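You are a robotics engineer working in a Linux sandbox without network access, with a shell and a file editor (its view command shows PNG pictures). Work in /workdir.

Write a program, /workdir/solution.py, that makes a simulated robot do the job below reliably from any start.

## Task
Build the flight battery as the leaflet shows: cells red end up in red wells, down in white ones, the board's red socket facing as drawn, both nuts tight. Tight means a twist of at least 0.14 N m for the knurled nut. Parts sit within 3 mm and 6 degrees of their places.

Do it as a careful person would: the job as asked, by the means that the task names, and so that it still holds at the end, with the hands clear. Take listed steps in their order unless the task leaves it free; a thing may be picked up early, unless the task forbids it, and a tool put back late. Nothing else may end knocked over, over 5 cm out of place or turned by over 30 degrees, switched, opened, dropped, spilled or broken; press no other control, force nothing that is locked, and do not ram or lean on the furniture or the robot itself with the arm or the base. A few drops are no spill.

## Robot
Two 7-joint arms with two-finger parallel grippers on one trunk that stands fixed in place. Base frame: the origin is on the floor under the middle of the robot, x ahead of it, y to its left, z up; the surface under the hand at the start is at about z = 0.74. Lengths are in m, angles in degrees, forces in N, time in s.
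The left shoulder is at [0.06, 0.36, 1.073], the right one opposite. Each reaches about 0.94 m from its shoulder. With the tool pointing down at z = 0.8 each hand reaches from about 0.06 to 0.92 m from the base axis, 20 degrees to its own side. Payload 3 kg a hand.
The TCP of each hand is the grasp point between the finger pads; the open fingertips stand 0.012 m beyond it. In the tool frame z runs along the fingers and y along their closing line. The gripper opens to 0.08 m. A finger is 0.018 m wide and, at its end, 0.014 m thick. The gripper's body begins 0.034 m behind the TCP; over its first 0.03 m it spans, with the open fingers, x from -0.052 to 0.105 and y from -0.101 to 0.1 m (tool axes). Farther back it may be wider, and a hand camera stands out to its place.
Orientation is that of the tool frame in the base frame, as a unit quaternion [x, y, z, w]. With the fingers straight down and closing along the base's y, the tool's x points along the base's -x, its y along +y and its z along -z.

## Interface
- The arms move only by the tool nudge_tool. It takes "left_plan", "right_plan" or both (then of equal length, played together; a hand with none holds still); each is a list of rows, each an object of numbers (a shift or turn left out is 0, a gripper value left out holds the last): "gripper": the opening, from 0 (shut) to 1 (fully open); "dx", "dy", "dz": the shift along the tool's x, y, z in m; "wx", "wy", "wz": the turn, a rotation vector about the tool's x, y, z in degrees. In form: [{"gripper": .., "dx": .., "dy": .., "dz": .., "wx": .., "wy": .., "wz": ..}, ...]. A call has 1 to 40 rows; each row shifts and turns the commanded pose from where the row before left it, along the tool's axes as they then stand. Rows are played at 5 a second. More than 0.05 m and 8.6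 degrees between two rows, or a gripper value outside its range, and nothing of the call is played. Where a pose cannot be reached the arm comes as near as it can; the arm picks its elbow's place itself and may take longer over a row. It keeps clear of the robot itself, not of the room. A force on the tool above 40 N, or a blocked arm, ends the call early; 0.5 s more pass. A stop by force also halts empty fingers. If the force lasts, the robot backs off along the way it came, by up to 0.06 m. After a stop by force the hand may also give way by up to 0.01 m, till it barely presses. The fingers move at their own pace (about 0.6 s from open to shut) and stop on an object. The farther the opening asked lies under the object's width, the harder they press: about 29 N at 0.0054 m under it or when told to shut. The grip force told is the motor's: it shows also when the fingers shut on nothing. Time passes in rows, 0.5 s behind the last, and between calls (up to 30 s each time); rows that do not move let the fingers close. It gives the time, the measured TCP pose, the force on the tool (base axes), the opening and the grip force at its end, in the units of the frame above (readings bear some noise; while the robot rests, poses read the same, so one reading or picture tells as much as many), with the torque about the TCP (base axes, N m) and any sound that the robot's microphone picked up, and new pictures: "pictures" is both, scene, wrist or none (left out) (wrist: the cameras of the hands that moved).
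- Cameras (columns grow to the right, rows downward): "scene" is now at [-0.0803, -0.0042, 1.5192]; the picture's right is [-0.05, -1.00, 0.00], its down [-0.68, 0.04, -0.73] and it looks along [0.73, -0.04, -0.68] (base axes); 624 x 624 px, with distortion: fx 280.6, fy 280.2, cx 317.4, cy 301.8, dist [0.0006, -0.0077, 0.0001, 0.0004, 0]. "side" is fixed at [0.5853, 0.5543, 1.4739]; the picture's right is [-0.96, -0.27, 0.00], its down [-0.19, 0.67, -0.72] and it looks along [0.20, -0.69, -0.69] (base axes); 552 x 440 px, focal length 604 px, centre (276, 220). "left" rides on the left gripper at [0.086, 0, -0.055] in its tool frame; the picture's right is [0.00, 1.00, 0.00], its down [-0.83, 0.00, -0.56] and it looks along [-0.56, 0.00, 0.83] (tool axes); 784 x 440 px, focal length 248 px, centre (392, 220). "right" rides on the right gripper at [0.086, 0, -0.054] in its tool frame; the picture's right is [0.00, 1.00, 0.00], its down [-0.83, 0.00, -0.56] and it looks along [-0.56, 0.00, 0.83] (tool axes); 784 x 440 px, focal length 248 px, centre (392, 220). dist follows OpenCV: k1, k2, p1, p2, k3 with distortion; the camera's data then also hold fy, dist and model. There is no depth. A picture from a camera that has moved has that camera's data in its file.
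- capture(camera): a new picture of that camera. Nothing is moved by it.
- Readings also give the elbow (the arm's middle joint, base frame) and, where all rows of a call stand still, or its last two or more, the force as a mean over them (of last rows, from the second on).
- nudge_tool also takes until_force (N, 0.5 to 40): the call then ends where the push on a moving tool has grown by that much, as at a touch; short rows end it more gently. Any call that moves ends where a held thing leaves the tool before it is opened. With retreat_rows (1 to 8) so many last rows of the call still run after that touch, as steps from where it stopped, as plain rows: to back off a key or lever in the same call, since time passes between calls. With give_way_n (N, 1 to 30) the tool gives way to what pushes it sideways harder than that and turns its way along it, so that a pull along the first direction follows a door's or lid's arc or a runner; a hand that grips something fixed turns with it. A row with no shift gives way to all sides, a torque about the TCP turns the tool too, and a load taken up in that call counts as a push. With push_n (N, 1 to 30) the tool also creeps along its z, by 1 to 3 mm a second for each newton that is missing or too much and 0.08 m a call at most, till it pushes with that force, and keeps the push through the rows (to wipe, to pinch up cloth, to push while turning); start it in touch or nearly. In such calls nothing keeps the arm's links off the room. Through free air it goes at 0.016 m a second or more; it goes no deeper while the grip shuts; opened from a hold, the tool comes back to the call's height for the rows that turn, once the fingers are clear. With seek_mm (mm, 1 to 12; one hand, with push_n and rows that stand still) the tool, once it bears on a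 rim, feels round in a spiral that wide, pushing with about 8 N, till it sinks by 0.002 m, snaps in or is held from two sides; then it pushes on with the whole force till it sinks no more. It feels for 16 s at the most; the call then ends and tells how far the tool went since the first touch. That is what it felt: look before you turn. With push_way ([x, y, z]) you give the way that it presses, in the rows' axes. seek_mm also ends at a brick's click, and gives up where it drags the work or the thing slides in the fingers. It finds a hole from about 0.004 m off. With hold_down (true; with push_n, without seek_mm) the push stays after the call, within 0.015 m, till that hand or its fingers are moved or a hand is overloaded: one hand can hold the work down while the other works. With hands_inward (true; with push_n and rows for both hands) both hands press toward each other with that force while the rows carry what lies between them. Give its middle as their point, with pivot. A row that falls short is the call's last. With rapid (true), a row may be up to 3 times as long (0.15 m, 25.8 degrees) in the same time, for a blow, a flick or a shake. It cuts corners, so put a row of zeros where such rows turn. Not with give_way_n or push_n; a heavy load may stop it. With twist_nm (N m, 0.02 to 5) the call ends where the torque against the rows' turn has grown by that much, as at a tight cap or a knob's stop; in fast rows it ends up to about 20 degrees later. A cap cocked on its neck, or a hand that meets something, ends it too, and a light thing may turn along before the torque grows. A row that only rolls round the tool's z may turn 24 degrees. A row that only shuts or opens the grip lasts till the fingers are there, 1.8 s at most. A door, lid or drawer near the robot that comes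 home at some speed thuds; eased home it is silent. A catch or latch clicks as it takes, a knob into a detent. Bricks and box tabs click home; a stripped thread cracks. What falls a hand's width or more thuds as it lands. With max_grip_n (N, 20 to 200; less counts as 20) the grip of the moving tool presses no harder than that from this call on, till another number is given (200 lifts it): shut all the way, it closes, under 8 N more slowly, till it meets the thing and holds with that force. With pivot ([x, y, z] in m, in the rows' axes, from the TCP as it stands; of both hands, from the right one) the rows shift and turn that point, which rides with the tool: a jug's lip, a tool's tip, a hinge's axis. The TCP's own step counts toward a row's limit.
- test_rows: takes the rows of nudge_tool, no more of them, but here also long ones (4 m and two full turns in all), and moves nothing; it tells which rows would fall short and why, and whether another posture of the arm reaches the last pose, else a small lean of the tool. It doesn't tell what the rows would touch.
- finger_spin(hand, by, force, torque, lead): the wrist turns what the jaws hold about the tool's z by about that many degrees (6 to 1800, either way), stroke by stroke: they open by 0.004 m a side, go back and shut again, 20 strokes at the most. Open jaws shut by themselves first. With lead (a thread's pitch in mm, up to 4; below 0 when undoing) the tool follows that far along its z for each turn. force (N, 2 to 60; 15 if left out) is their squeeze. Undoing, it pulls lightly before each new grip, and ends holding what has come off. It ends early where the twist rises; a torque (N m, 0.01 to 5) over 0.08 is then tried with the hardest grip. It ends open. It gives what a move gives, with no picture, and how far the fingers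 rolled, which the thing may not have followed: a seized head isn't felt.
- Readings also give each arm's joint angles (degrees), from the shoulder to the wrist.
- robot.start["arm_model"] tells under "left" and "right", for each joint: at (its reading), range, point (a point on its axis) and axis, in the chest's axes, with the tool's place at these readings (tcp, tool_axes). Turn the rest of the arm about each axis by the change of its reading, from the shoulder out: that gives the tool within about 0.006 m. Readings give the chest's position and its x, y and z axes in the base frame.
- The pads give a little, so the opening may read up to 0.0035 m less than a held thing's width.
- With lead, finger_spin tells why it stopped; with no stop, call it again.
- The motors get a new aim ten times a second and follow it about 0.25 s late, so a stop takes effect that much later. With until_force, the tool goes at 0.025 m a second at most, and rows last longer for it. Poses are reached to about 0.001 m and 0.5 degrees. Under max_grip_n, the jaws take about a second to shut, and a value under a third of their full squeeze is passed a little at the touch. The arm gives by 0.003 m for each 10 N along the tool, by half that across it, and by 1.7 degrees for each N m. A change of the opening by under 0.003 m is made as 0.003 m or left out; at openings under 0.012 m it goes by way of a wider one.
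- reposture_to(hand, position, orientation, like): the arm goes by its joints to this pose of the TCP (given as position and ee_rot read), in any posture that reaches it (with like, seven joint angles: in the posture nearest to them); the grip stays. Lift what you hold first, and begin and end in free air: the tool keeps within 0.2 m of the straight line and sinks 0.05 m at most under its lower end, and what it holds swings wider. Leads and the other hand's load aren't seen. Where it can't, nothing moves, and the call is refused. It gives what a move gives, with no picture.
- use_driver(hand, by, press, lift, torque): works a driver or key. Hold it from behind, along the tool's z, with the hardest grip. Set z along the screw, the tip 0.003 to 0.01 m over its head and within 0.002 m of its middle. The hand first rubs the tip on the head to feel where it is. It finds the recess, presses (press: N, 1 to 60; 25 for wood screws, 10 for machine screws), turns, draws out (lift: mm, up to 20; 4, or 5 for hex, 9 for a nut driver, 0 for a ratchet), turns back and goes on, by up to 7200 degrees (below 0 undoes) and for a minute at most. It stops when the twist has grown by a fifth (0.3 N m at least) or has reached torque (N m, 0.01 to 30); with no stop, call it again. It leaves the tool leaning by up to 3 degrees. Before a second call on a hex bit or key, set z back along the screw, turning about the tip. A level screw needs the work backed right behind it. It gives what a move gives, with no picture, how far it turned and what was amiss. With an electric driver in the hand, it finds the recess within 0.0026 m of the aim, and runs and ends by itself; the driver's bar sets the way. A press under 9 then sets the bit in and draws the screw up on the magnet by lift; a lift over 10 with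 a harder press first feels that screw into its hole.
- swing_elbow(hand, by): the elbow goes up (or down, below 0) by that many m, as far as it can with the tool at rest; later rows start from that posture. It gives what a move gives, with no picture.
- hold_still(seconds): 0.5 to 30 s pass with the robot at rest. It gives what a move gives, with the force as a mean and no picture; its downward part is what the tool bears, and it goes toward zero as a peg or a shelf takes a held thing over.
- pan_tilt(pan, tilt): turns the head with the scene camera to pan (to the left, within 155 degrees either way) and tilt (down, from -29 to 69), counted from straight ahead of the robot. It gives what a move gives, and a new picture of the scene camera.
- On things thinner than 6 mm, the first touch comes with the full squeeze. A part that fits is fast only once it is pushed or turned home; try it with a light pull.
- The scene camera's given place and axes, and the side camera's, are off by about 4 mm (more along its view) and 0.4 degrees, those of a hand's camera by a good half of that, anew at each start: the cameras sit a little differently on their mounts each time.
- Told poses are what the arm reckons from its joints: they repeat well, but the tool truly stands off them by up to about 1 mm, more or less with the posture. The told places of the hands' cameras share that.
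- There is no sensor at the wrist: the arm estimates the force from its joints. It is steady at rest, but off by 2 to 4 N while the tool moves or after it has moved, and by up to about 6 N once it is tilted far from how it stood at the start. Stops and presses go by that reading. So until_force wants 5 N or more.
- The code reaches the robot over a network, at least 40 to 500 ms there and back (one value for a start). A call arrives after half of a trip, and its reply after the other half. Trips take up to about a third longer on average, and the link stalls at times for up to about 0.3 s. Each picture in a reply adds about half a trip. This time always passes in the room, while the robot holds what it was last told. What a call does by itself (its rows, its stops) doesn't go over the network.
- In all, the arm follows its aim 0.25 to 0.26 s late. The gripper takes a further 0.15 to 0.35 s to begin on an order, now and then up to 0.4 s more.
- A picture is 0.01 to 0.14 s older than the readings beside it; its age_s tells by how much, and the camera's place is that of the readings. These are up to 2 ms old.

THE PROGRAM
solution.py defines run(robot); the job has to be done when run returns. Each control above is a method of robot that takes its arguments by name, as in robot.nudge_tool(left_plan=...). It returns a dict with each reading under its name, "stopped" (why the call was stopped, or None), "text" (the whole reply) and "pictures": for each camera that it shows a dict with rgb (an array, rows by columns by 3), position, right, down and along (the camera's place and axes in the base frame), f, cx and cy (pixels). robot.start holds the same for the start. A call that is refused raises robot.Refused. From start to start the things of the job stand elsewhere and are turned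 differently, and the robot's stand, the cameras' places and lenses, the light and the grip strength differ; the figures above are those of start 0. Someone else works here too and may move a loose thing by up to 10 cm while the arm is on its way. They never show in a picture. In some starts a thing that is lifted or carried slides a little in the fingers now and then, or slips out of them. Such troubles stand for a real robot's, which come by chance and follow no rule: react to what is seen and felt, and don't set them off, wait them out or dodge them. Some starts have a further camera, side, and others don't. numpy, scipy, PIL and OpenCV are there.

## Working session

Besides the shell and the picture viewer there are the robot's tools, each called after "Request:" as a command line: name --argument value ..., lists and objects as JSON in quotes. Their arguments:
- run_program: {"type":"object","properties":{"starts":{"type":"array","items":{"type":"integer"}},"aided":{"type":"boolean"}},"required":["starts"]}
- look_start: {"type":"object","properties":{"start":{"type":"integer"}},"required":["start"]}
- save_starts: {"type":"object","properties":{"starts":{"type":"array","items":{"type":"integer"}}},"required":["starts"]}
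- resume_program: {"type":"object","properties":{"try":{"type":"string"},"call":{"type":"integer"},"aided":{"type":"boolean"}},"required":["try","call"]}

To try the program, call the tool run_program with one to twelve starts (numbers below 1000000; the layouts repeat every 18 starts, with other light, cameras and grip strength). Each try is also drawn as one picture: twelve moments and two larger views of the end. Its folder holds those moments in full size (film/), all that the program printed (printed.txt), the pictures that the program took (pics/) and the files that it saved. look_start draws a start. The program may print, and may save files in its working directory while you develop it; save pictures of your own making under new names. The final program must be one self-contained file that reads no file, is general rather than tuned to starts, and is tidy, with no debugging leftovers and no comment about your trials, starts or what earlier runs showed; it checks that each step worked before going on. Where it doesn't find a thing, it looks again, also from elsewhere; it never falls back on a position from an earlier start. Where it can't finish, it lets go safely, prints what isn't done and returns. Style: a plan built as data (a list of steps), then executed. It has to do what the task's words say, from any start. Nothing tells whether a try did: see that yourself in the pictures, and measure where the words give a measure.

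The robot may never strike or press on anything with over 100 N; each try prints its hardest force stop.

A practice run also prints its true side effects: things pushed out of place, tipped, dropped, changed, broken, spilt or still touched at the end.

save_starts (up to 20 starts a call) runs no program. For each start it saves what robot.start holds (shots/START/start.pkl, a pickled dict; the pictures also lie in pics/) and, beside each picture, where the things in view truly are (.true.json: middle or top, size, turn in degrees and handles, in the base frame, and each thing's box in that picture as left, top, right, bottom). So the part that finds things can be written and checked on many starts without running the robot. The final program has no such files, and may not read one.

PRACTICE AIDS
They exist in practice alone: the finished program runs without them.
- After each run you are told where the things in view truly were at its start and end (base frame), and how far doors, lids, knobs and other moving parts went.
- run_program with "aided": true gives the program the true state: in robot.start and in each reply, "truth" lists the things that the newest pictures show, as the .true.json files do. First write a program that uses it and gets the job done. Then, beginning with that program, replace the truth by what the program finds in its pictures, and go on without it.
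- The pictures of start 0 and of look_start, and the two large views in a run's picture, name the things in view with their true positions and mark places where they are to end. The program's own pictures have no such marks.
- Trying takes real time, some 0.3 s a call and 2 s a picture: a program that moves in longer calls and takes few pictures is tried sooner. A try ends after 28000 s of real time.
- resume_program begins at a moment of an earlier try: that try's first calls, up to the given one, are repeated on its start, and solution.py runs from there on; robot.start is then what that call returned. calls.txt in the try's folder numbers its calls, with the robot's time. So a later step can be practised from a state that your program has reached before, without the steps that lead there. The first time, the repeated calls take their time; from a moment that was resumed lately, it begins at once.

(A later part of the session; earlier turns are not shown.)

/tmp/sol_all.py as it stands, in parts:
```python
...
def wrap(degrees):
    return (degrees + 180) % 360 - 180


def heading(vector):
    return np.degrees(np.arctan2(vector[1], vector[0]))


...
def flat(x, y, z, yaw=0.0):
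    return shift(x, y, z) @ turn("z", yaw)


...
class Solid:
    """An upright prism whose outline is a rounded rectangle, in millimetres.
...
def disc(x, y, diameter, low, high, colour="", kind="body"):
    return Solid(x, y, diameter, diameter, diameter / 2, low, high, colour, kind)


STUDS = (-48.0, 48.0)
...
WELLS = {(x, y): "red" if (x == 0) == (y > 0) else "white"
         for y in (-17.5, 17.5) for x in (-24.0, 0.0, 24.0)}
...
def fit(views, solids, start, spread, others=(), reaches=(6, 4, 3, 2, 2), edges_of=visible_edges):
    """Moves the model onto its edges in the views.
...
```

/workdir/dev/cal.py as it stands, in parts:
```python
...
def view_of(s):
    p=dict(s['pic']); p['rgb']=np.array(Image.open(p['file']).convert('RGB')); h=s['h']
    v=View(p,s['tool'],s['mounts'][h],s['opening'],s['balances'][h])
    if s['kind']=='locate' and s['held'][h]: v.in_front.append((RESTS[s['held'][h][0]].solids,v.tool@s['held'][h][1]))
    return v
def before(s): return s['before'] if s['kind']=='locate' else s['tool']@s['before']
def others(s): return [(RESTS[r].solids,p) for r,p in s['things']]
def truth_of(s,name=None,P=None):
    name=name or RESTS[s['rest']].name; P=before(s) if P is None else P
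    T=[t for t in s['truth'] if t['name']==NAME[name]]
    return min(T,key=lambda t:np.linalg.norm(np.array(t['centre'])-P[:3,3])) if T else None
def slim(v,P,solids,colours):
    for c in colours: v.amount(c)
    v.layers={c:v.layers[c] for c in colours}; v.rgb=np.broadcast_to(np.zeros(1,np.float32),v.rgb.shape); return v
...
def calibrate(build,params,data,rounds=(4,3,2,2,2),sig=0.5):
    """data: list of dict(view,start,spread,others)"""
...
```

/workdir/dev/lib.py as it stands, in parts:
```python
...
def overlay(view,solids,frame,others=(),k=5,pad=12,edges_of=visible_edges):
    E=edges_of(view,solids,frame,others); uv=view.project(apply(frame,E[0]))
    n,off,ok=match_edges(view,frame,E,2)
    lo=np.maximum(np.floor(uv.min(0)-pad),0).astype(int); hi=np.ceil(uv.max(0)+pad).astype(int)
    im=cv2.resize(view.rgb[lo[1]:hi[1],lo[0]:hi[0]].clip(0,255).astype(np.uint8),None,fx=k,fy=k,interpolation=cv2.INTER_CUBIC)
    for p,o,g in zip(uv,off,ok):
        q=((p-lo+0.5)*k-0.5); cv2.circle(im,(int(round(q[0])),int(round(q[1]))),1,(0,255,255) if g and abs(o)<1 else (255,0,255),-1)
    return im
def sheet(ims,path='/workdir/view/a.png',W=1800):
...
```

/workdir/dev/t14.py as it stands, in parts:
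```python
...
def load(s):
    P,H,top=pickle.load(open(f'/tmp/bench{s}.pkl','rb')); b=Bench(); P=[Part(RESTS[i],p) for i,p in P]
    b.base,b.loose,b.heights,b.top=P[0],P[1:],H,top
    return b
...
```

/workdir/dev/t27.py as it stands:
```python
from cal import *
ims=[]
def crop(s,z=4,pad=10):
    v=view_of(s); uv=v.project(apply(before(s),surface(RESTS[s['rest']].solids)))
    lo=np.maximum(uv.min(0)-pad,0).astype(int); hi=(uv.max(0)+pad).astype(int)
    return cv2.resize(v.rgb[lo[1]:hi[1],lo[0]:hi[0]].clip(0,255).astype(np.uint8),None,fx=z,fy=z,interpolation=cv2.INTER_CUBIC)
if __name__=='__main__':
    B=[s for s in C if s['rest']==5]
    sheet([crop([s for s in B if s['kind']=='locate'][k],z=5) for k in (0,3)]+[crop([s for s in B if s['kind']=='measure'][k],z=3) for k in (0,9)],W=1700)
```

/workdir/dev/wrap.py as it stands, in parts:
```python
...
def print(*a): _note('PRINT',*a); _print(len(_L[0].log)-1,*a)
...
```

View /workdir/view/a.png

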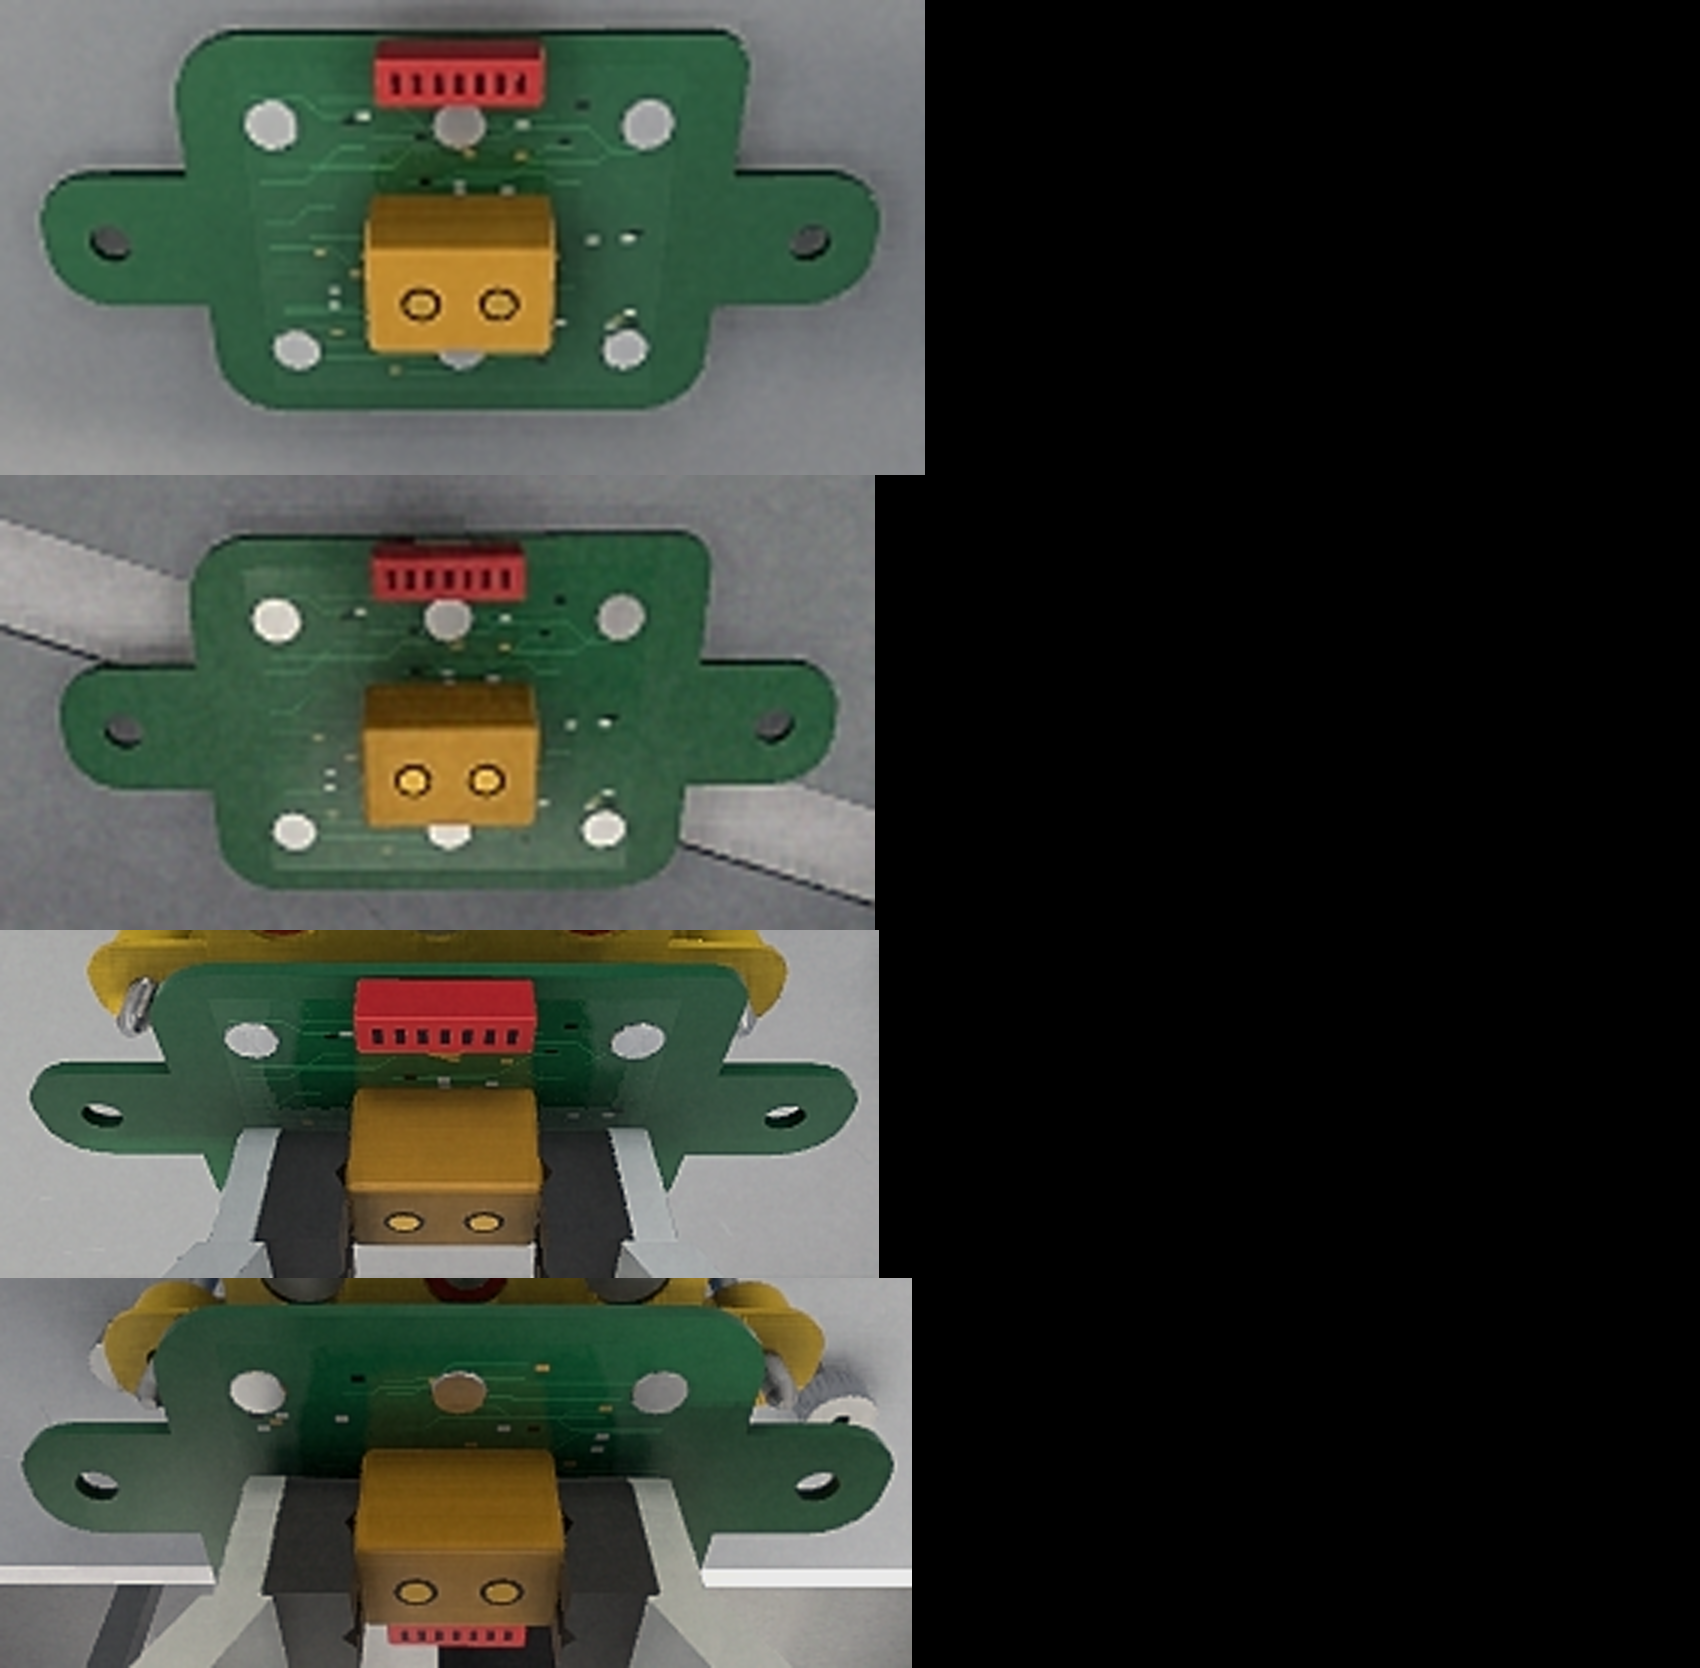

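```bash
cd /workdir/dev; cat > t28.py <<'E'
from cal import *
def gather(rest,colours,mod=360):
    data=[]
    for s in C:
        if s['rest']!=rest: continue
        t=truth_of(s); P=before(s)
        if t is None or t['tilt']>1 or np.linalg.norm(P[:2,3]-t['centre'][:2])>0.008: continue
        yaw=t['yaw'] if mod==360 else heading(P[:3,0]) if not mod else t['yaw']+180*(abs(wrap(t['yaw']-heading(P[:3,0])))>90)
        if s['kind']=='locate': st=flat(*t['centre'][:2],0.74,yaw); sp=(1.2,1.2,0.3,0.05,0.05,1 if mod else 0.01)
        else: st=flat(*t['centre'][:2],(t['centre'][2]+sum(t['foot_top_z']))/3-t['size'][2]/2,yaw); sp=(1.2,1.2,0.4,0.5,0.5,1 if mod else 0.01)
        data.append(dict(view=slim(view_of(s),0,0,colours),start=st,spread=sp,others=others(s),s=s,t=t))
    print(len(data)); return data
if __name__=='__main__':
    def build(p): return (Solid(0,0,p['L'],p['W'],p['c'],p['lo'],p['hi'],'green'),Solid(0,0,p['L2'],p['W2'],p['c2'],p['lo'],p['hi'],'green'),
      Solid(0,0,p['aL'],p['aW'],0,p['hi'],p['aH'],'amber'),Solid(0,p['ry'],p['rL'],p['rW'],0,p['hi'],p['rH'],'red'),
      *(disc(x,y,p['pD'],p['hi'],p['hi'],'green','hole') for x,y in WELLS),*(disc(x,0,p['hD'],0,p['hi'],'green','hole') for x in STUDS))
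    calibrate(build,dict(L=72,W=58,c=9,lo=1,hi=2.2,L2=114,W2=20.1,c2=9.5,aL=24,aW=16,aH=17,ry=-24,rL=21,rW=6,rH=8,pD=7,hD=5.3),gather(5,('green','red','amber')),(4,3,2,2,2))
    def build(p): return (Solid(0,0,p['L'],p['W'],p['c'],p['lo'],p['hi'],'amber'),Solid(0,0,p['L2'],p['W2'],p['c2'],p['lo'],p['hi'],'amber'),
      *(disc(x,y,p['pD'],0,p['hi'],'amber','hole') for x,y in WELLS),*(disc(x,0,p['hD'],0,p['hi'],'amber','hole') for x in STUDS))
    calibrate(build,dict(L=72,W=58,c=9,lo=0,hi=11,L2=112,W2=20.1,c2=9.5,pD=12.4,hD=5.3),gather(4,('amber',),180),(4,3,2,2,2))
    def build(p): return (disc(0,0,p['D'],0,p['hi'],'white','lit'),disc(0,0,p['d'],0,p['hh'],'white','hole'))
    calibrate(build,dict(D=19.6,hi=13,d=4.4,hh=13),gather(6,('white',),0),(3,2,2,2))
E
time python3 t28.py
cat > t29.py <<'E'
from t27 import *
B=[s for s in C if s['rest']==4]; N=[s for s in C if s['rest']==6]
sheet([crop([s for s in B if s['kind']=='locate'][k],z=4) for k in (0,)]+[crop([s for s in B if s['kind']=='measure'][k],z=2) for k in (0,9)]+[crop([s for s in N if s['kind']=='locate'][k],z=7) for k in (0,5,9)]+[crop([s for s in N if s['kind']=='measure'][k],z=5) for k in (0,9)],W=1700)
E
python3 t29.py
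```

```text
52
q 0.631 L=71.96 W=57.72 c=9.24 lo=-0.17 hi=1.84 L2=113.66 W2=19.16 c2=8.25 aL=24.55 aW=15.83 aH=16.47 ry=-25.51 rL=19.90 rW=5.32 rH=8.13 pD=6.80 hD=5.34
q 0.726 L=71.92 W=57.61 c=9.53 lo=-0.38 hi=1.87 L2=113.60 W2=18.92 c2=8.07 aL=24.60 aW=15.85 aH=16.43 ry=-25.66 rL=19.74 rW=5.36 rH=8.13 pD=6.75 hD=5.35
q 0.737 L=71.90 W=57.51 c=9.63 lo=-0.41 hi=1.93 L2=113.54 W2=18.85 c2=8.02 aL=24.60 aW=15.91 aH=16.44 ry=-25.66 rL=19.71 rW=5.37 rH=8.16 pD=6.69 hD=5.33
q 0.733 L=71.89 W=57.45 c=9.64 lo=-0.44 hi=1.95 L2=113.51 W2=18.81 c2=8.00 aL=24.60 aW=15.92 aH=16.44 ry=-25.66 rL=19.70 rW=5.39 rH=8.16 pD=6.66 hD=5.32
q 0.731 L=71.89 W=57.41 c=9.64 lo=-0.46 hi=1.97 L2=113.48 W2=18.80 c2=8.00 aL=24.60 aW=15.92 aH=16.45 ry=-25.65 rL=19.69 rW=5.36 rH=8.18 pD=6.65 hD=5.31
51
q 0.678 L=71.76 W=58.02 c=9.69 lo=0.74 hi=11.36 L2=112.06 W2=20.16 c2=9.52 pD=12.28 hD=5.29
q 0.694 L=71.72 W=58.00 c=10.02 lo=0.88 hi=11.41 L2=111.93 W2=20.10 c2=9.04 pD=12.29 hD=5.30
q 0.698 L=71.71 W=57.98 c=10.11 lo=0.95 hi=11.45 L2=111.91 W2=20.06 c2=8.63 pD=12.31 hD=5.30
q 0.705 L=71.69 W=57.97 c=10.15 lo=0.99 hi=11.46 L2=111.96 W2=20.05 c2=8.23 pD=12.32 hD=5.31
q 0.706 L=71.70 W=57.97 c=10.23 lo=1.03 hi=11.46 L2=112.04 W2=20.05 c2=7.98 pD=12.32 hD=5.32
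111
q 0.932 D=19.76 hi=12.92 d=4.53 hh=12.88
q 0.933 D=19.74 hi=13.18 d=4.54 hh=13.12
q 0.685 D=19.63 hi=13.05 d=4.25 hh=13.15
q 0.910 D=19.77 hi=12.92 d=4.48 hh=12.89
real	0m32.098s
user	0m31.835s
sys	0m0.394s
```

View /workdir/view/a.png

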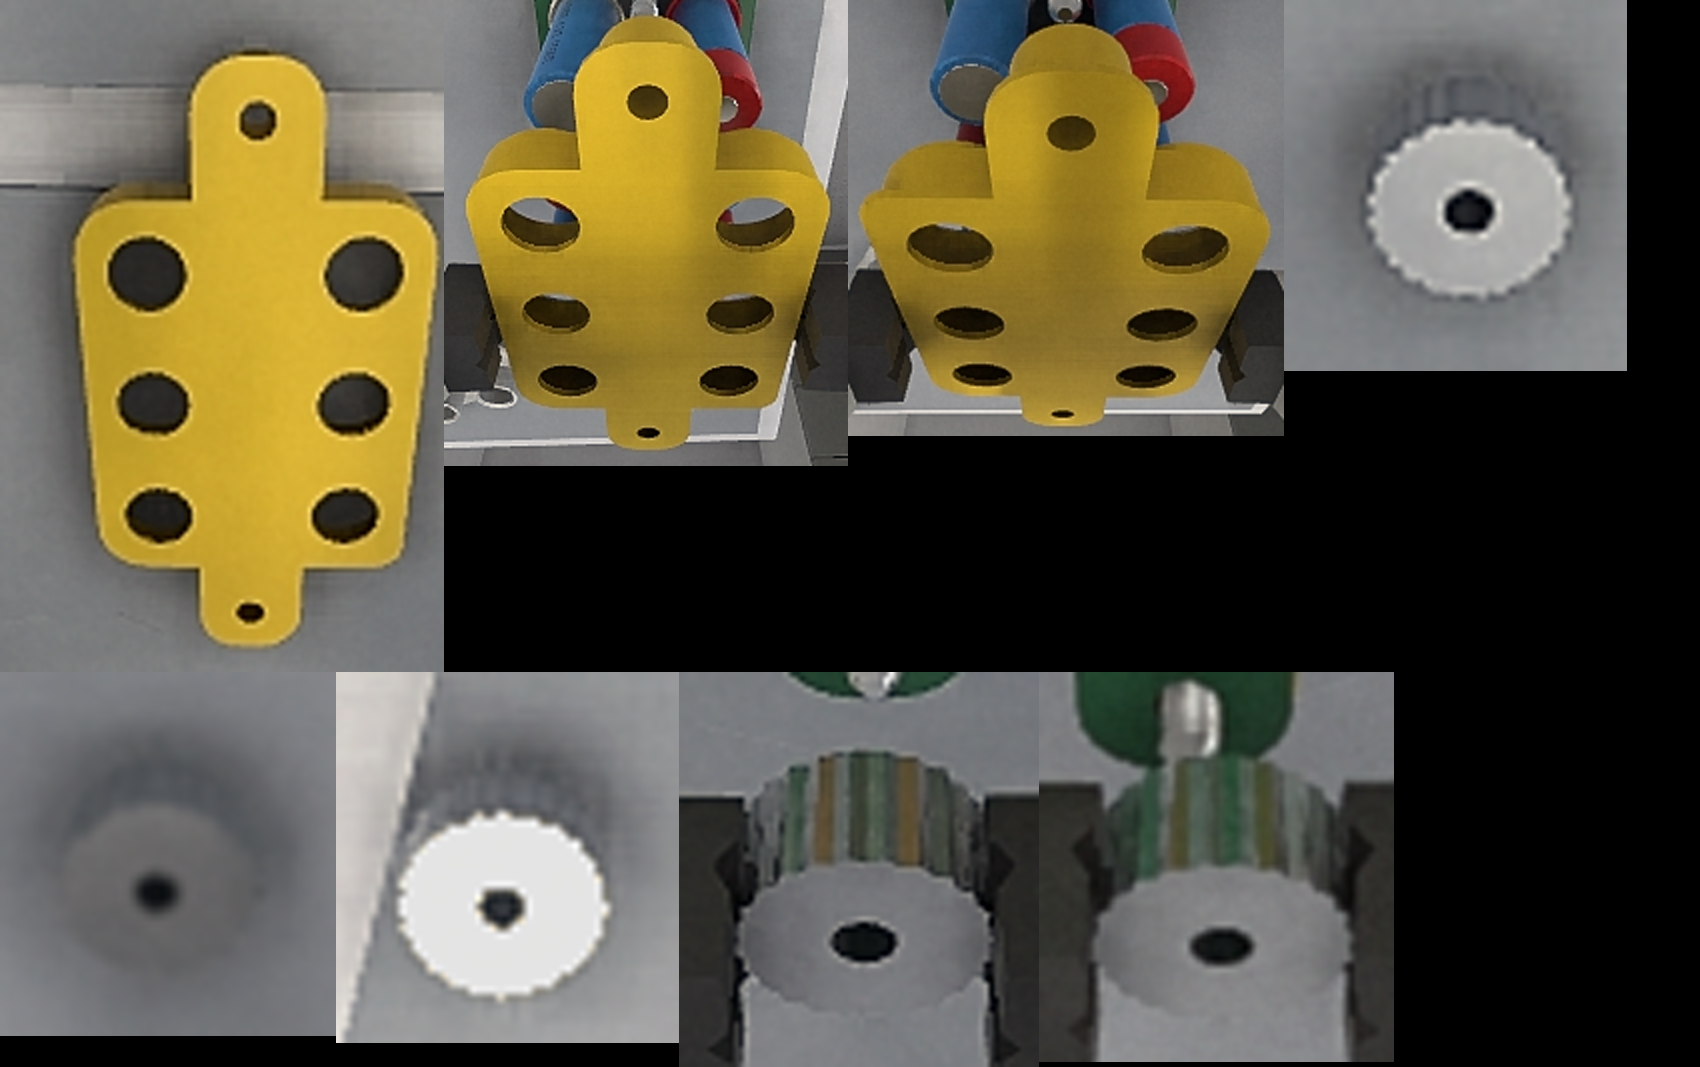

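```bash
cd /workdir/dev; cat > t30.py <<'E'
from t28 import *
def build(p): return (Solid(0,0,p['L'],p['W'],p['c'],p['lo'],p['hi'],'amber'),Solid(0,0,p['L2'],p['W2'],p['c2'],p['lo'],p['hi'],'amber'),
      *(disc(x,y,p['sD'],p['slo'],8.5,'amber') for x,y in WELLS),*(disc(x,0,p['bD'],p['blo'],8.5,'amber') for x in STUDS),
      *(disc(x,y,p['pD'],0,p['hi'],'amber','hole') for x,y in WELLS),*(disc(x,0,p['hD'],0,p['hi'],'amber','hole') for x in STUDS))
D=gather(4,('amber',),180)
p=calibrate(build,dict(L=72,W=58,c=9,lo=8.4,hi=11.3,L2=112,W2=20.1,c2=8.5,sD=23,slo=0,bD=14,blo=0,pD=12.4,hD=5.3),D,(4,3,2,2,2))
ims=[]
for d in D[:4]:
    v=view_of(d['s']); ims.append(overlay(v,build(p),d['fit'].pose,d['others'],k=3 if d['s']['kind']=='locate' else 2))
def buildb(p): return (Solid(0,0,p['L'],p['W'],p['c'],p['lo'],p['hi'],'green'),Solid(0,0,p['L2'],p['W2'],p['c2'],p['lo'],p['hi'],'green'),
      Solid(0,0,p['aL'],p['aW'],0,p['hi'],p['aH'],'amber'),Solid(0,p['ry'],p['rL'],p['rW'],0,p['hi'],p['rH'],'red'),
      *(disc(x,y,p['pD'],p['hi'],p['hi'],'green','hole') for x,y in WELLS),*(disc(x,0,p['hD'],0,p['hi'],'green','hole') for x in STUDS))
pb=dict(L=72,W=57.7,c=9.5,lo=0,hi=2,L2=113.6,W2=19,c2=8,aL=24.6,aW=16,aH=16.5,ry=-25.6,rL=19.8,rW=5.4,rH=8.1,pD=6.8,hD=5.3)
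for d in gather(5,('green','red','amber'))[:5:2]:
    v=view_of(d['s']); f=fit([v],buildb(pb),d['start'],d['spread'],d['others']); print(f.quality); ims.append(overlay(v,buildb(pb),f.pose,d['others'],k=4 if d['s']['kind']=='locate' else 3))
sheet(ims,W=1700)
E
time python3 t30.py
```

```text
51
q 0.665 L=71.85 W=57.94 c=8.94 lo=9.37 hi=11.40 L2=112.63 W2=20.11 c2=7.91 sD=23.53 slo=0.50 bD=15.21 blo=0.06 pD=12.28 hD=5.29
q 0.698 L=71.77 W=57.94 c=9.12 lo=9.76 hi=11.42 L2=113.14 W2=20.04 c2=7.91 sD=23.80 slo=0.71 bD=15.69 blo=0.26 pD=12.29 hD=5.29
q 0.715 L=71.74 W=57.95 c=9.40 lo=9.88 hi=11.43 L2=113.54 W2=20.03 c2=8.12 sD=23.94 slo=0.81 bD=15.77 blo=0.29 pD=12.31 hD=5.31
q 0.720 L=71.72 W=57.95 c=9.49 lo=9.94 hi=11.42 L2=113.76 W2=20.03 c2=8.24 sD=23.99 slo=0.83 bD=15.82 blo=0.30 pD=12.32 hD=5.32
q 0.720 L=71.69 W=57.95 c=9.50 lo=9.97 hi=11.41 L2=113.88 W2=20.03 c2=8.31 sD=24.02 slo=0.84 bD=15.85 blo=0.31 pD=12.33 hD=5.33
52
0.7934131736526946
0.7276995305164319
0.8402366863905325
real	0m28.584s
user	0m28.178s
sys	0m0.483s
```

View /workdir/view/a.png

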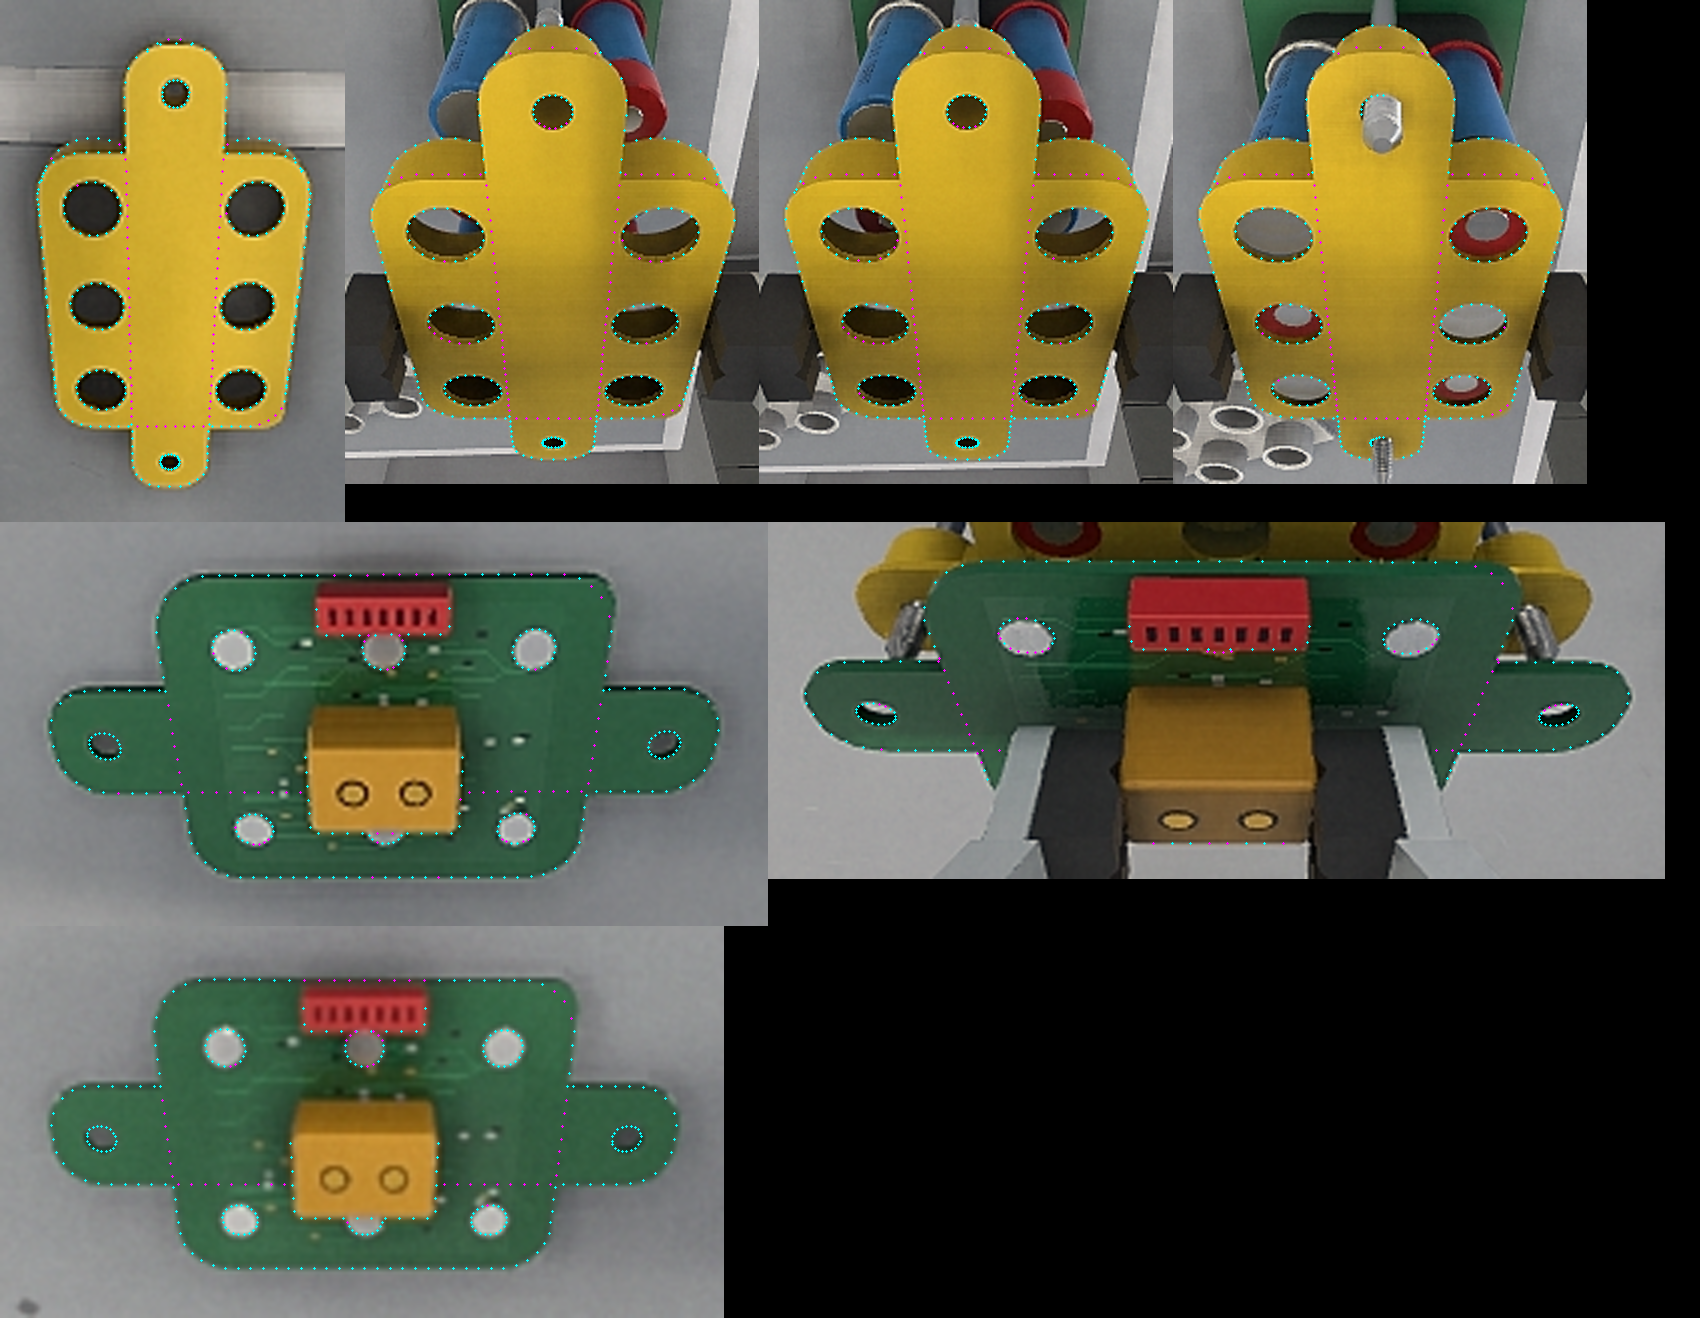

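```bash
cd /workdir/runs; grep -H PRINT 018*/notes.txt 019*/notes.txt 020*/notes.txt | grep -v "is built" | sed 's/\/notes.txt//' | cut -c1-170; cd ../dev; cat > t31.py <<'E'
"""what happened around slips"""
import pickle,glob,sys,numpy as np
np.set_printoptions(suppress=True,precision=0,linewidth=200)
for d in sorted(glob.glob('/workdir/runs/%s*'%(sys.argv[1] if len(sys.argv)>1 else '0[12][890]'))):
    try: L=pickle.load(open(d+'/log.pkl','rb'))
    except Exception: continue
    for i,e in enumerate(L):
        if e.get('stopped') and 'left the tool' in e['stopped']:
            h='left' if 'left_plan' in e['args'] else 'right'
            j=max(k for k in range(i) if any(r.get('gripper')==0 for r in L[k]['args'].get(h+'_plan',[])))
            row=[l for l in e['text'].split('\n') if 'stopped' in l]
            print(d.split('/')[-1],i,'grip at',j,'w%.1f'%(L[j][h+'_gripper_width']*1000),'dt %.1f'%(e['t']-L[j]['t']),'from',np.array(L[j][h+'_position'])*1000,'to',np.array(e[h+'_position'])*1000,'w%.1f'%(e[h+'_gripper_width']*1000),'rows',len(e['args'][h+'_plan']),row[0][:40],[l for l in e['text'].split('\n') if 'sound' in l])
E
python3 t31.py
```

```text
018_start12:  46 PRINT cell red end down in the well at (0, -17.5): the cell has shifted in the left hand
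018_start12:  82 PRINT cell red end down in the well at (-24, 17.5): the cell doesn't go home
019_start2:  67 PRINT cell red end down in the well at (-24, 17.5): the cell has shifted in the left hand
019_start2: 302 PRINT tighten nut 2: the base is not where it was
019_start2: 309 PRINT tighten nut 2: the base is nowhere to be seen
019_start3:  10 PRINT set up the base: the base slipped out of the right hand
019_start3:  76 PRINT cell red end down in the well at (-24, 17.5): the cell slipped out of the left hand
019_start3: 102 PRINT cell red end down in the well at (24, 17.5): no cell can be taken
019_start3: 106 PRINT cell red end down in the well at (24, 17.5): no cell can be taken
019_start3: 118 PRINT cell red end down in the well at (24, 17.5): the cell has shifted in the left hand
019_start3: 133 PRINT cell red end down in the well at (24, 17.5): the cell slipped out of the right hand
019_start3: 133 PRINT Not done: cell red end down in the well at (24, 17.5); spacer; board; nut 1 on its stud; run nut 1 down; nut 2 on its stud; run nut 2 down; tighten 
020_start10:  29 PRINT cell red end up in the well at (-24, -17.5): the cell doesn't go home
020_start10: 143 PRINT nut 1 on its stud: the fingers missed the nut
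020_start10: 188 PRINT nut 2 on its stud: the base is not where it was
020_start14: 110 PRINT board: the board has shifted in the right hand
020_start15:  95 PRINT spacer: the left arm was stopped: stopped in row 11 (left hand): the held thing left the tool; the commanded pose is now the measured one
020_start15:  96 PRINT spacer: the spacer slipped out of the left hand
020_start15: 107 PRINT spacer: the fingers missed the spacer
020_start15: 204 PRINT run nut 2 down: the base is not where it was
020_start15: 211 PRINT run nut 2 down: the base is not where it was
020_start15: 220 PRINT run nut 2 down: the fingers met something on their way to the nut
020_start17: 127 PRINT nut 1 on its stud: the nut doesn't go home
020_start17: 190 PRINT run nut 2 down: the fingers missed the nut
020_start17: 201 PRINT run nut 2 down: the fingers missed the nut
020_start17: 202 PRINT run nut 2 down: the right arm was stopped: stopped in row 5 (right hand): the held thing left the tool; the commanded pose is now the measured one
020_start17: 209 PRINT run nut 2 down: the base is not where it was
020_start17: 216 PRINT run nut 2 down: the base is not where it was
020_start17: 216 PRINT Not done: run nut 2 down; tighten nut 1; tighten nut 2; hands clear
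020_start5:  82 PRINT cell red end down in the well at (24, 17.5): the right hand can't put the cell in as it holds it
020_start8: 103 PRINT board: the board is not where it was
020_start9:  65 PRINT cell red end down in the well at (-24, 17.5): the cell slipped out of the left hand
019_start3 10 grip at 9 w4.3 dt 2.1 from [ 741. -154.  800.] to [687. -38. 830.] w0.0 rows 12 stopped in row 6 (right hand): the held  []
019_start3 76 grip at 75 w17.5 dt 1.8 from [836. 150. 802.] to [758. 136. 866.] w0.0 rows 10 stopped in row 5 (left hand): the held t []
019_start3 133 grip at 132 w17.0 dt 1.5 from [626. -31. 753.] to [629. -50. 848.] w0.0 rows 9 stopped in row 4 (right hand): the held  []
020_start15 95 grip at 94 w57.4 dt 2.9 from [827. -11. 757.] to [705.  40. 842.] w35.3 rows 18 stopped in row 11 (left hand): the held  []
020_start17 202 grip at 201 w3.7 dt 1.6 from [760. -46. 828.] to [733. -79. 887.] w0.0 rows 29 stopped in row 5 (right hand): the held  []
020_start9 65 grip at 64 w17.3 dt 1.8 from [726. 111. 800.] to [685.  66. 861.] w0.0 rows 7 stopped in row 4 (left hand): the held t []
```

```bash
cd /workdir/runs; for x in "019_start3 3 20" "020_start15 90 116" "020_start9 62 80" "020_start10 138 152" "020_start8 100 112"; do set -- $x; echo "== $1"; awk -v a=$2 -v b=$3 '$1>=a && $1<=b' $1/notes.txt | grep -v guarded | cut -c1-230; done; grep -n "text" 019_start3/notes.txt | cut -c1-250 | head
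```

```text
== 019_start3
   3 STEP set up the base t 7.1 real 14
   6   locate base q0.81 n227 [ 788.5 -145.5  740. ] y10.9 t[-0. -0.] moved [-0.5  0.2  0.1] ERR [1.5 0.5] foot 0.0 yaw 11.0 tilt 0
   9  pick right base yaw 15 pitch 0 w 4.3 N 24.0
  10 PRINT set up the base: the base slipped out of the right hand
  14  survey missing [] ba0(745 -78 0.88) ce1(560 38 0.90) ce2(746 130 0.77) ce1(797 162 0.76) ce1(787 121 0.70) ce1(829 113 0.68) ce2(838 152 0.61) sp4(815 -314 0.70) bo5(737 24 0.58) nu6(618 -196 1.00) nu6(660 -261 1.00)
  17   locate base q0.82 n233 [745.3 -78.2 740.2] y17.6 t[-0. -0.] moved [ 0.2 -0.4  0.2] ERR [1.3 0.8] foot 0.2 yaw 18.0 tilt 0
  20  pick right base yaw 15 pitch 0 w 4.3 N 24.1
== 020_start15
  91   locate spacer q0.73 n257 [826.3 -11.7 740.1] y164.1 t[-0. -0.] moved [-0.4 -0.6  0.1] ERR [0.3 0.3] foot 0.1 yaw 164.0 tilt 0
  94  pick left spacer yaw 180 pitch -24 w 57.4 N 39.3
  95 PRINT spacer: the left arm was stopped: stopped in row 11 (left hand): the held thing left the tool; the commanded pose is now the measured one
  96 PRINT spacer: the spacer slipped out of the left hand
 100  survey missing [] ba0(630 75 0.50) sp4(732 32 0.74) bo5(719 -218 0.69) nu6(630 -68 1.00) nu6(576 -170 1.00)
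 103   locate spacer q0.74 n260 [733.1  30.5 740. ] y127.5 t[-0.  0.] moved [ 0.6 -1.3 -0. ] ERR [ 0.1 -0.5] foot -0.0 yaw 127.0 tilt 0
 107  pick right spacer yaw 0 pitch 0 w 71.9 N 0.1
 107 PRINT spacer: the fingers missed the spacer
 111  survey missing [] ba0(629 75 0.49) sp4(820 48 0.72) bo5(719 -218 0.72) nu6(630 -69 1.00) nu6(576 -169 1.00)
 114   locate spacer q0.75 n262 [821.4  48.6 740.1] y122.8 t[-0. -0.] moved [1.  0.3 0.1] ERR [ 0.4 -0.4] foot 0.1 yaw 123.0 tilt 0
== 020_start9
  64  pick left cell yaw 300 pitch 0 w 17.3 N 32.1
  65 PRINT cell red end down in the well at (-24, 17.5): the cell slipped out of the left hand
  69  survey missing [] ba0(630 0 0.60) ce2(727 110 0.81) ce1(807 133 0.77) sp4(755 -180 0.69) bo5(653 -326 0.60) nu6(726 -87 1.00) nu6(563 -261 0.97)
  72   locate cell q0.80 n96 [726.3 110.2 774.2] y-0.0 t[-0. -0.] moved [-0.6  0.4 -0.2] ERR [ 0.3 -0.8] foot -2.3 yaw -27.0 tilt 180
  75  pick left cell yaw 300 pitch 0 w 17.3 N 32.3
  76   measure l cell q0.72 n63 [-0.3  0.2 24.2] moved [ 0.5  0.1 -1.6] [-0.7  0.4 -0. ] z 867.3 ERR [-0.3  0.3] foot -0.2 yaw -56.0 tilt 180
  76   locate base q0.93 n161 [629.8   1.2 739.8] y-89.8 t[0. 0.] moved [-0.3  0.9 -0.2] ERR [-0.2  0.2] foot -0.2 yaw -90.0 tilt 0
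  78   measure l cell q0.76 n67 [ 0.4 -0.  24. ] moved [ 0.7 -0.2 -0.2] [ 0.2 -0.1 -0. ] z 800.9 ERR [-0.6  1.1] foot -0.6 yaw -57.0 tilt 179
  78   locate base q0.87 n113 [630.    0.6 739.7] y-89.8 t[0. 0.] moved [ 0.2 -0.6 -0.1] ERR [-0.  -0.4] foot -0.3 yaw -90.0 tilt 0
== 020_start10
 139   locate nut q1.00 n31 [631.7 -30.9 740. ] y-0.0 t[ 0. -0.] moved [-0.4 -1.2  0. ] ERR [-0.3  0.1] foot 0.0 yaw -101.0 tilt 0
 143  pick left nut yaw 270 pitch 0 w 34.0 N 0.0
 143 PRINT nut 1 on its stud: the fingers missed the nut
 147  survey missing [] ba0(706 78 0.85) nu6(552 7 1.00) nu6(652 166 1.00)
 150   locate nut q1.00 n31 [551.8   5.7 740. ] y-0.0 t[-0. -0.] moved [-0.7 -1.6  0. ] ERR [ 0.8 -0.3] foot 0.0 yaw -121.0 tilt 0
== 020_start8
 100   locate base q0.83 n71 [630.6   2.4 740. ] y90.5 t[-0.  0.] moved [0.2 0.4 0. ] ERR [0.6 1.4] foot -0.0 yaw 90.0 tilt 0
 100 STEP board t 233.6 real 185
 103   locate board q0.44 n85 [ 800.7 -102.6  740. ] y-64.0 t[0. 0.] moved [0. 0. 0.] ERR [-0.3 -0.6] foot -0.0 yaw -64.0 tilt 0
 103  pick right board yaw 90 pitch -8 w 37.7 N 0.0
 103 PRINT board: the board is not where it was
 107  survey missing [] ba0(631 2 0.81) bo5(801 -102 0.60) nu6(622 -151 1.00) nu6(682 -132 1.00)
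 110   locate board q0.50 n97 [ 800.1 -102.1  739.9] y-64.2 t[0. 0.] moved [-1.2  0.2 -0.1] ERR [-0.9 -0.1] foot -0.1 yaw -64.0 tilt 0
```

```bash
cd /workdir/dev; cat > t32.py <<'E'
import pickle,glob,sys,numpy as np
np.set_printoptions(suppress=True,precision=0,linewidth=200)
for d in sorted(glob.glob('/workdir/runs/%s*'%sys.argv[1])):
    L=pickle.load(open(d+'/log.pkl','rb'))
    for h in ('left','right'):
        J=np.array([e[h+'_joint angles'] for e in L]); P=np.array([e[h+'_position'] for e in L])
        bad=np.where(np.abs(J[:,2])>60)[0]
        print(d.split('/')[-1],h[0],'max|j3| %.0f'%np.abs(J[:,2]).max(),'after survey',J[3,:3],*( ('first',bad[0],P[bad[0]-1]*1000,J[bad[0]-1,:3],'->',P[bad[0]]*1000,J[bad[0],:3]) if len(bad) else ()))
E
python3 t32.py 020
```

```text
020_start10 l max|j3| 144 after survey [-2. -4.  7.] first 99 [780. 286. 802.] [-7. 53. 16.] -> [600.  68. 951.] [-51.  65.  71.]
020_start10 r max|j3| 47 after survey [13. -4. -9.]
020_start11 l max|j3| 121 after survey [-6. -4. 10.] first 75 [872. 169. 804.] [14. 64. -1.] -> [598. -52. 949.] [-30.  99.  65.]
020_start11 r max|j3| 39 after survey [ 3. -4.  2.]
020_start13 l max|j3| 132 after survey [ 0. -4.  4.] first 77 [729. 183. 800.] [ 4. 47. 13.] -> [600.  65. 950.] [-47.  57.  66.]
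020_start13 r max|j3| 33 after survey [ 1. -4.  4.]
020_start14 l max|j3| 113 after survey [ 5. -4. -0.] first 80 [747.  76. 800.] [18. 55.  6.] -> [ 638. -136.  948.] [-16.  68.  64.]
020_start14 r max|j3| 48 after survey [ 0. -4.  4.]
020_start15 l max|j3| 142 after survey [-4. -4.  8.] first 91 [ 450.  421. 1070.] [-58. -38.  45.] -> [826. -12. 850.] [-131.  -72.  138.]
020_start15 r max|j3| 38 after survey [ 1. -4.  3.]
020_start16 l max|j3| 142 after survey [ 1. -4.  4.] first 76 [591.  93. 802.] [14. 33. 12.] -> [ 640. -133.  949.] [-18.  72.  68.]
020_start16 r max|j3| 140 after survey [-0. -4.  5.] first 105 [517. -31. 851.] [ 89.  32. -45.] -> [ 450. -420. 1070.] [ 128.   35. -140.]
020_start17 l max|j3| 146 after survey [-2. -4.  6.] first 75 [844. 307. 802.] [-1. 60.  7.] -> [602. -93. 950.] [-32.  86.  82.]
020_start17 r max|j3| 134 after survey [12. -4. -7.] first 114 [ 449. -419. 1068.] [ 45. -42. -48.] -> [ 682. -176.  849.] [ 145.  -48. -129.]
020_start5 l max|j3| 145 after survey [-59.  -9.  61.] first 3 [ 700.  180. 1080.] [-30.  28.  55.] -> [ 580.  320. 1070.] [-59.  -9.  61.]
020_start5 r max|j3| 111 after survey [ 7. -4. -2.] first 265 [ 451. -420. 1070.] [ 40. -37. -43.] -> [718.  84. 868.] [ 164.  -83. -111.]
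020_start6 l max|j3| 143 after survey [ 2. -4.  2.] first 75 [721. 177. 800.] [ 5. 46. 12.] -> [ 641. -135.  950.] [-19.  75.  71.]
020_start6 r max|j3| 121 after survey [ 8. -4. -3.] first 250 [ 450. -419. 1070.] [ 38. -37. -42.] -> [704. -81. 864.] [ 145.  -66. -119.]
020_start7 l max|j3| 144 after survey [ 7. -4. -2.] first 116 [ 450.  420. 1069.] [-61. -40.  46.] -> [608. -46. 850.] [-113.  -46.  144.]
020_start7 r max|j3| 46 after survey [ 2. -4.  2.]
020_start8 l max|j3| 141 after survey [-1. -4.  5.] first 91 [ 451.  421. 1068.] [-62. -40.  48.] -> [774.  67. 849.] [-133.  -66.  136.]
020_start8 r max|j3| 47 after survey [ 9. -4. -4.]
020_start9 l max|j3| 144 after survey [ 2. -4.  2.] first 87 [807. 134. 801.] [ 3. 62. 20.] -> [639. -95. 949.] [-31.  94.  84.]
020_start9 r max|j3| 33 after survey [ 1. -4.  3.]
```

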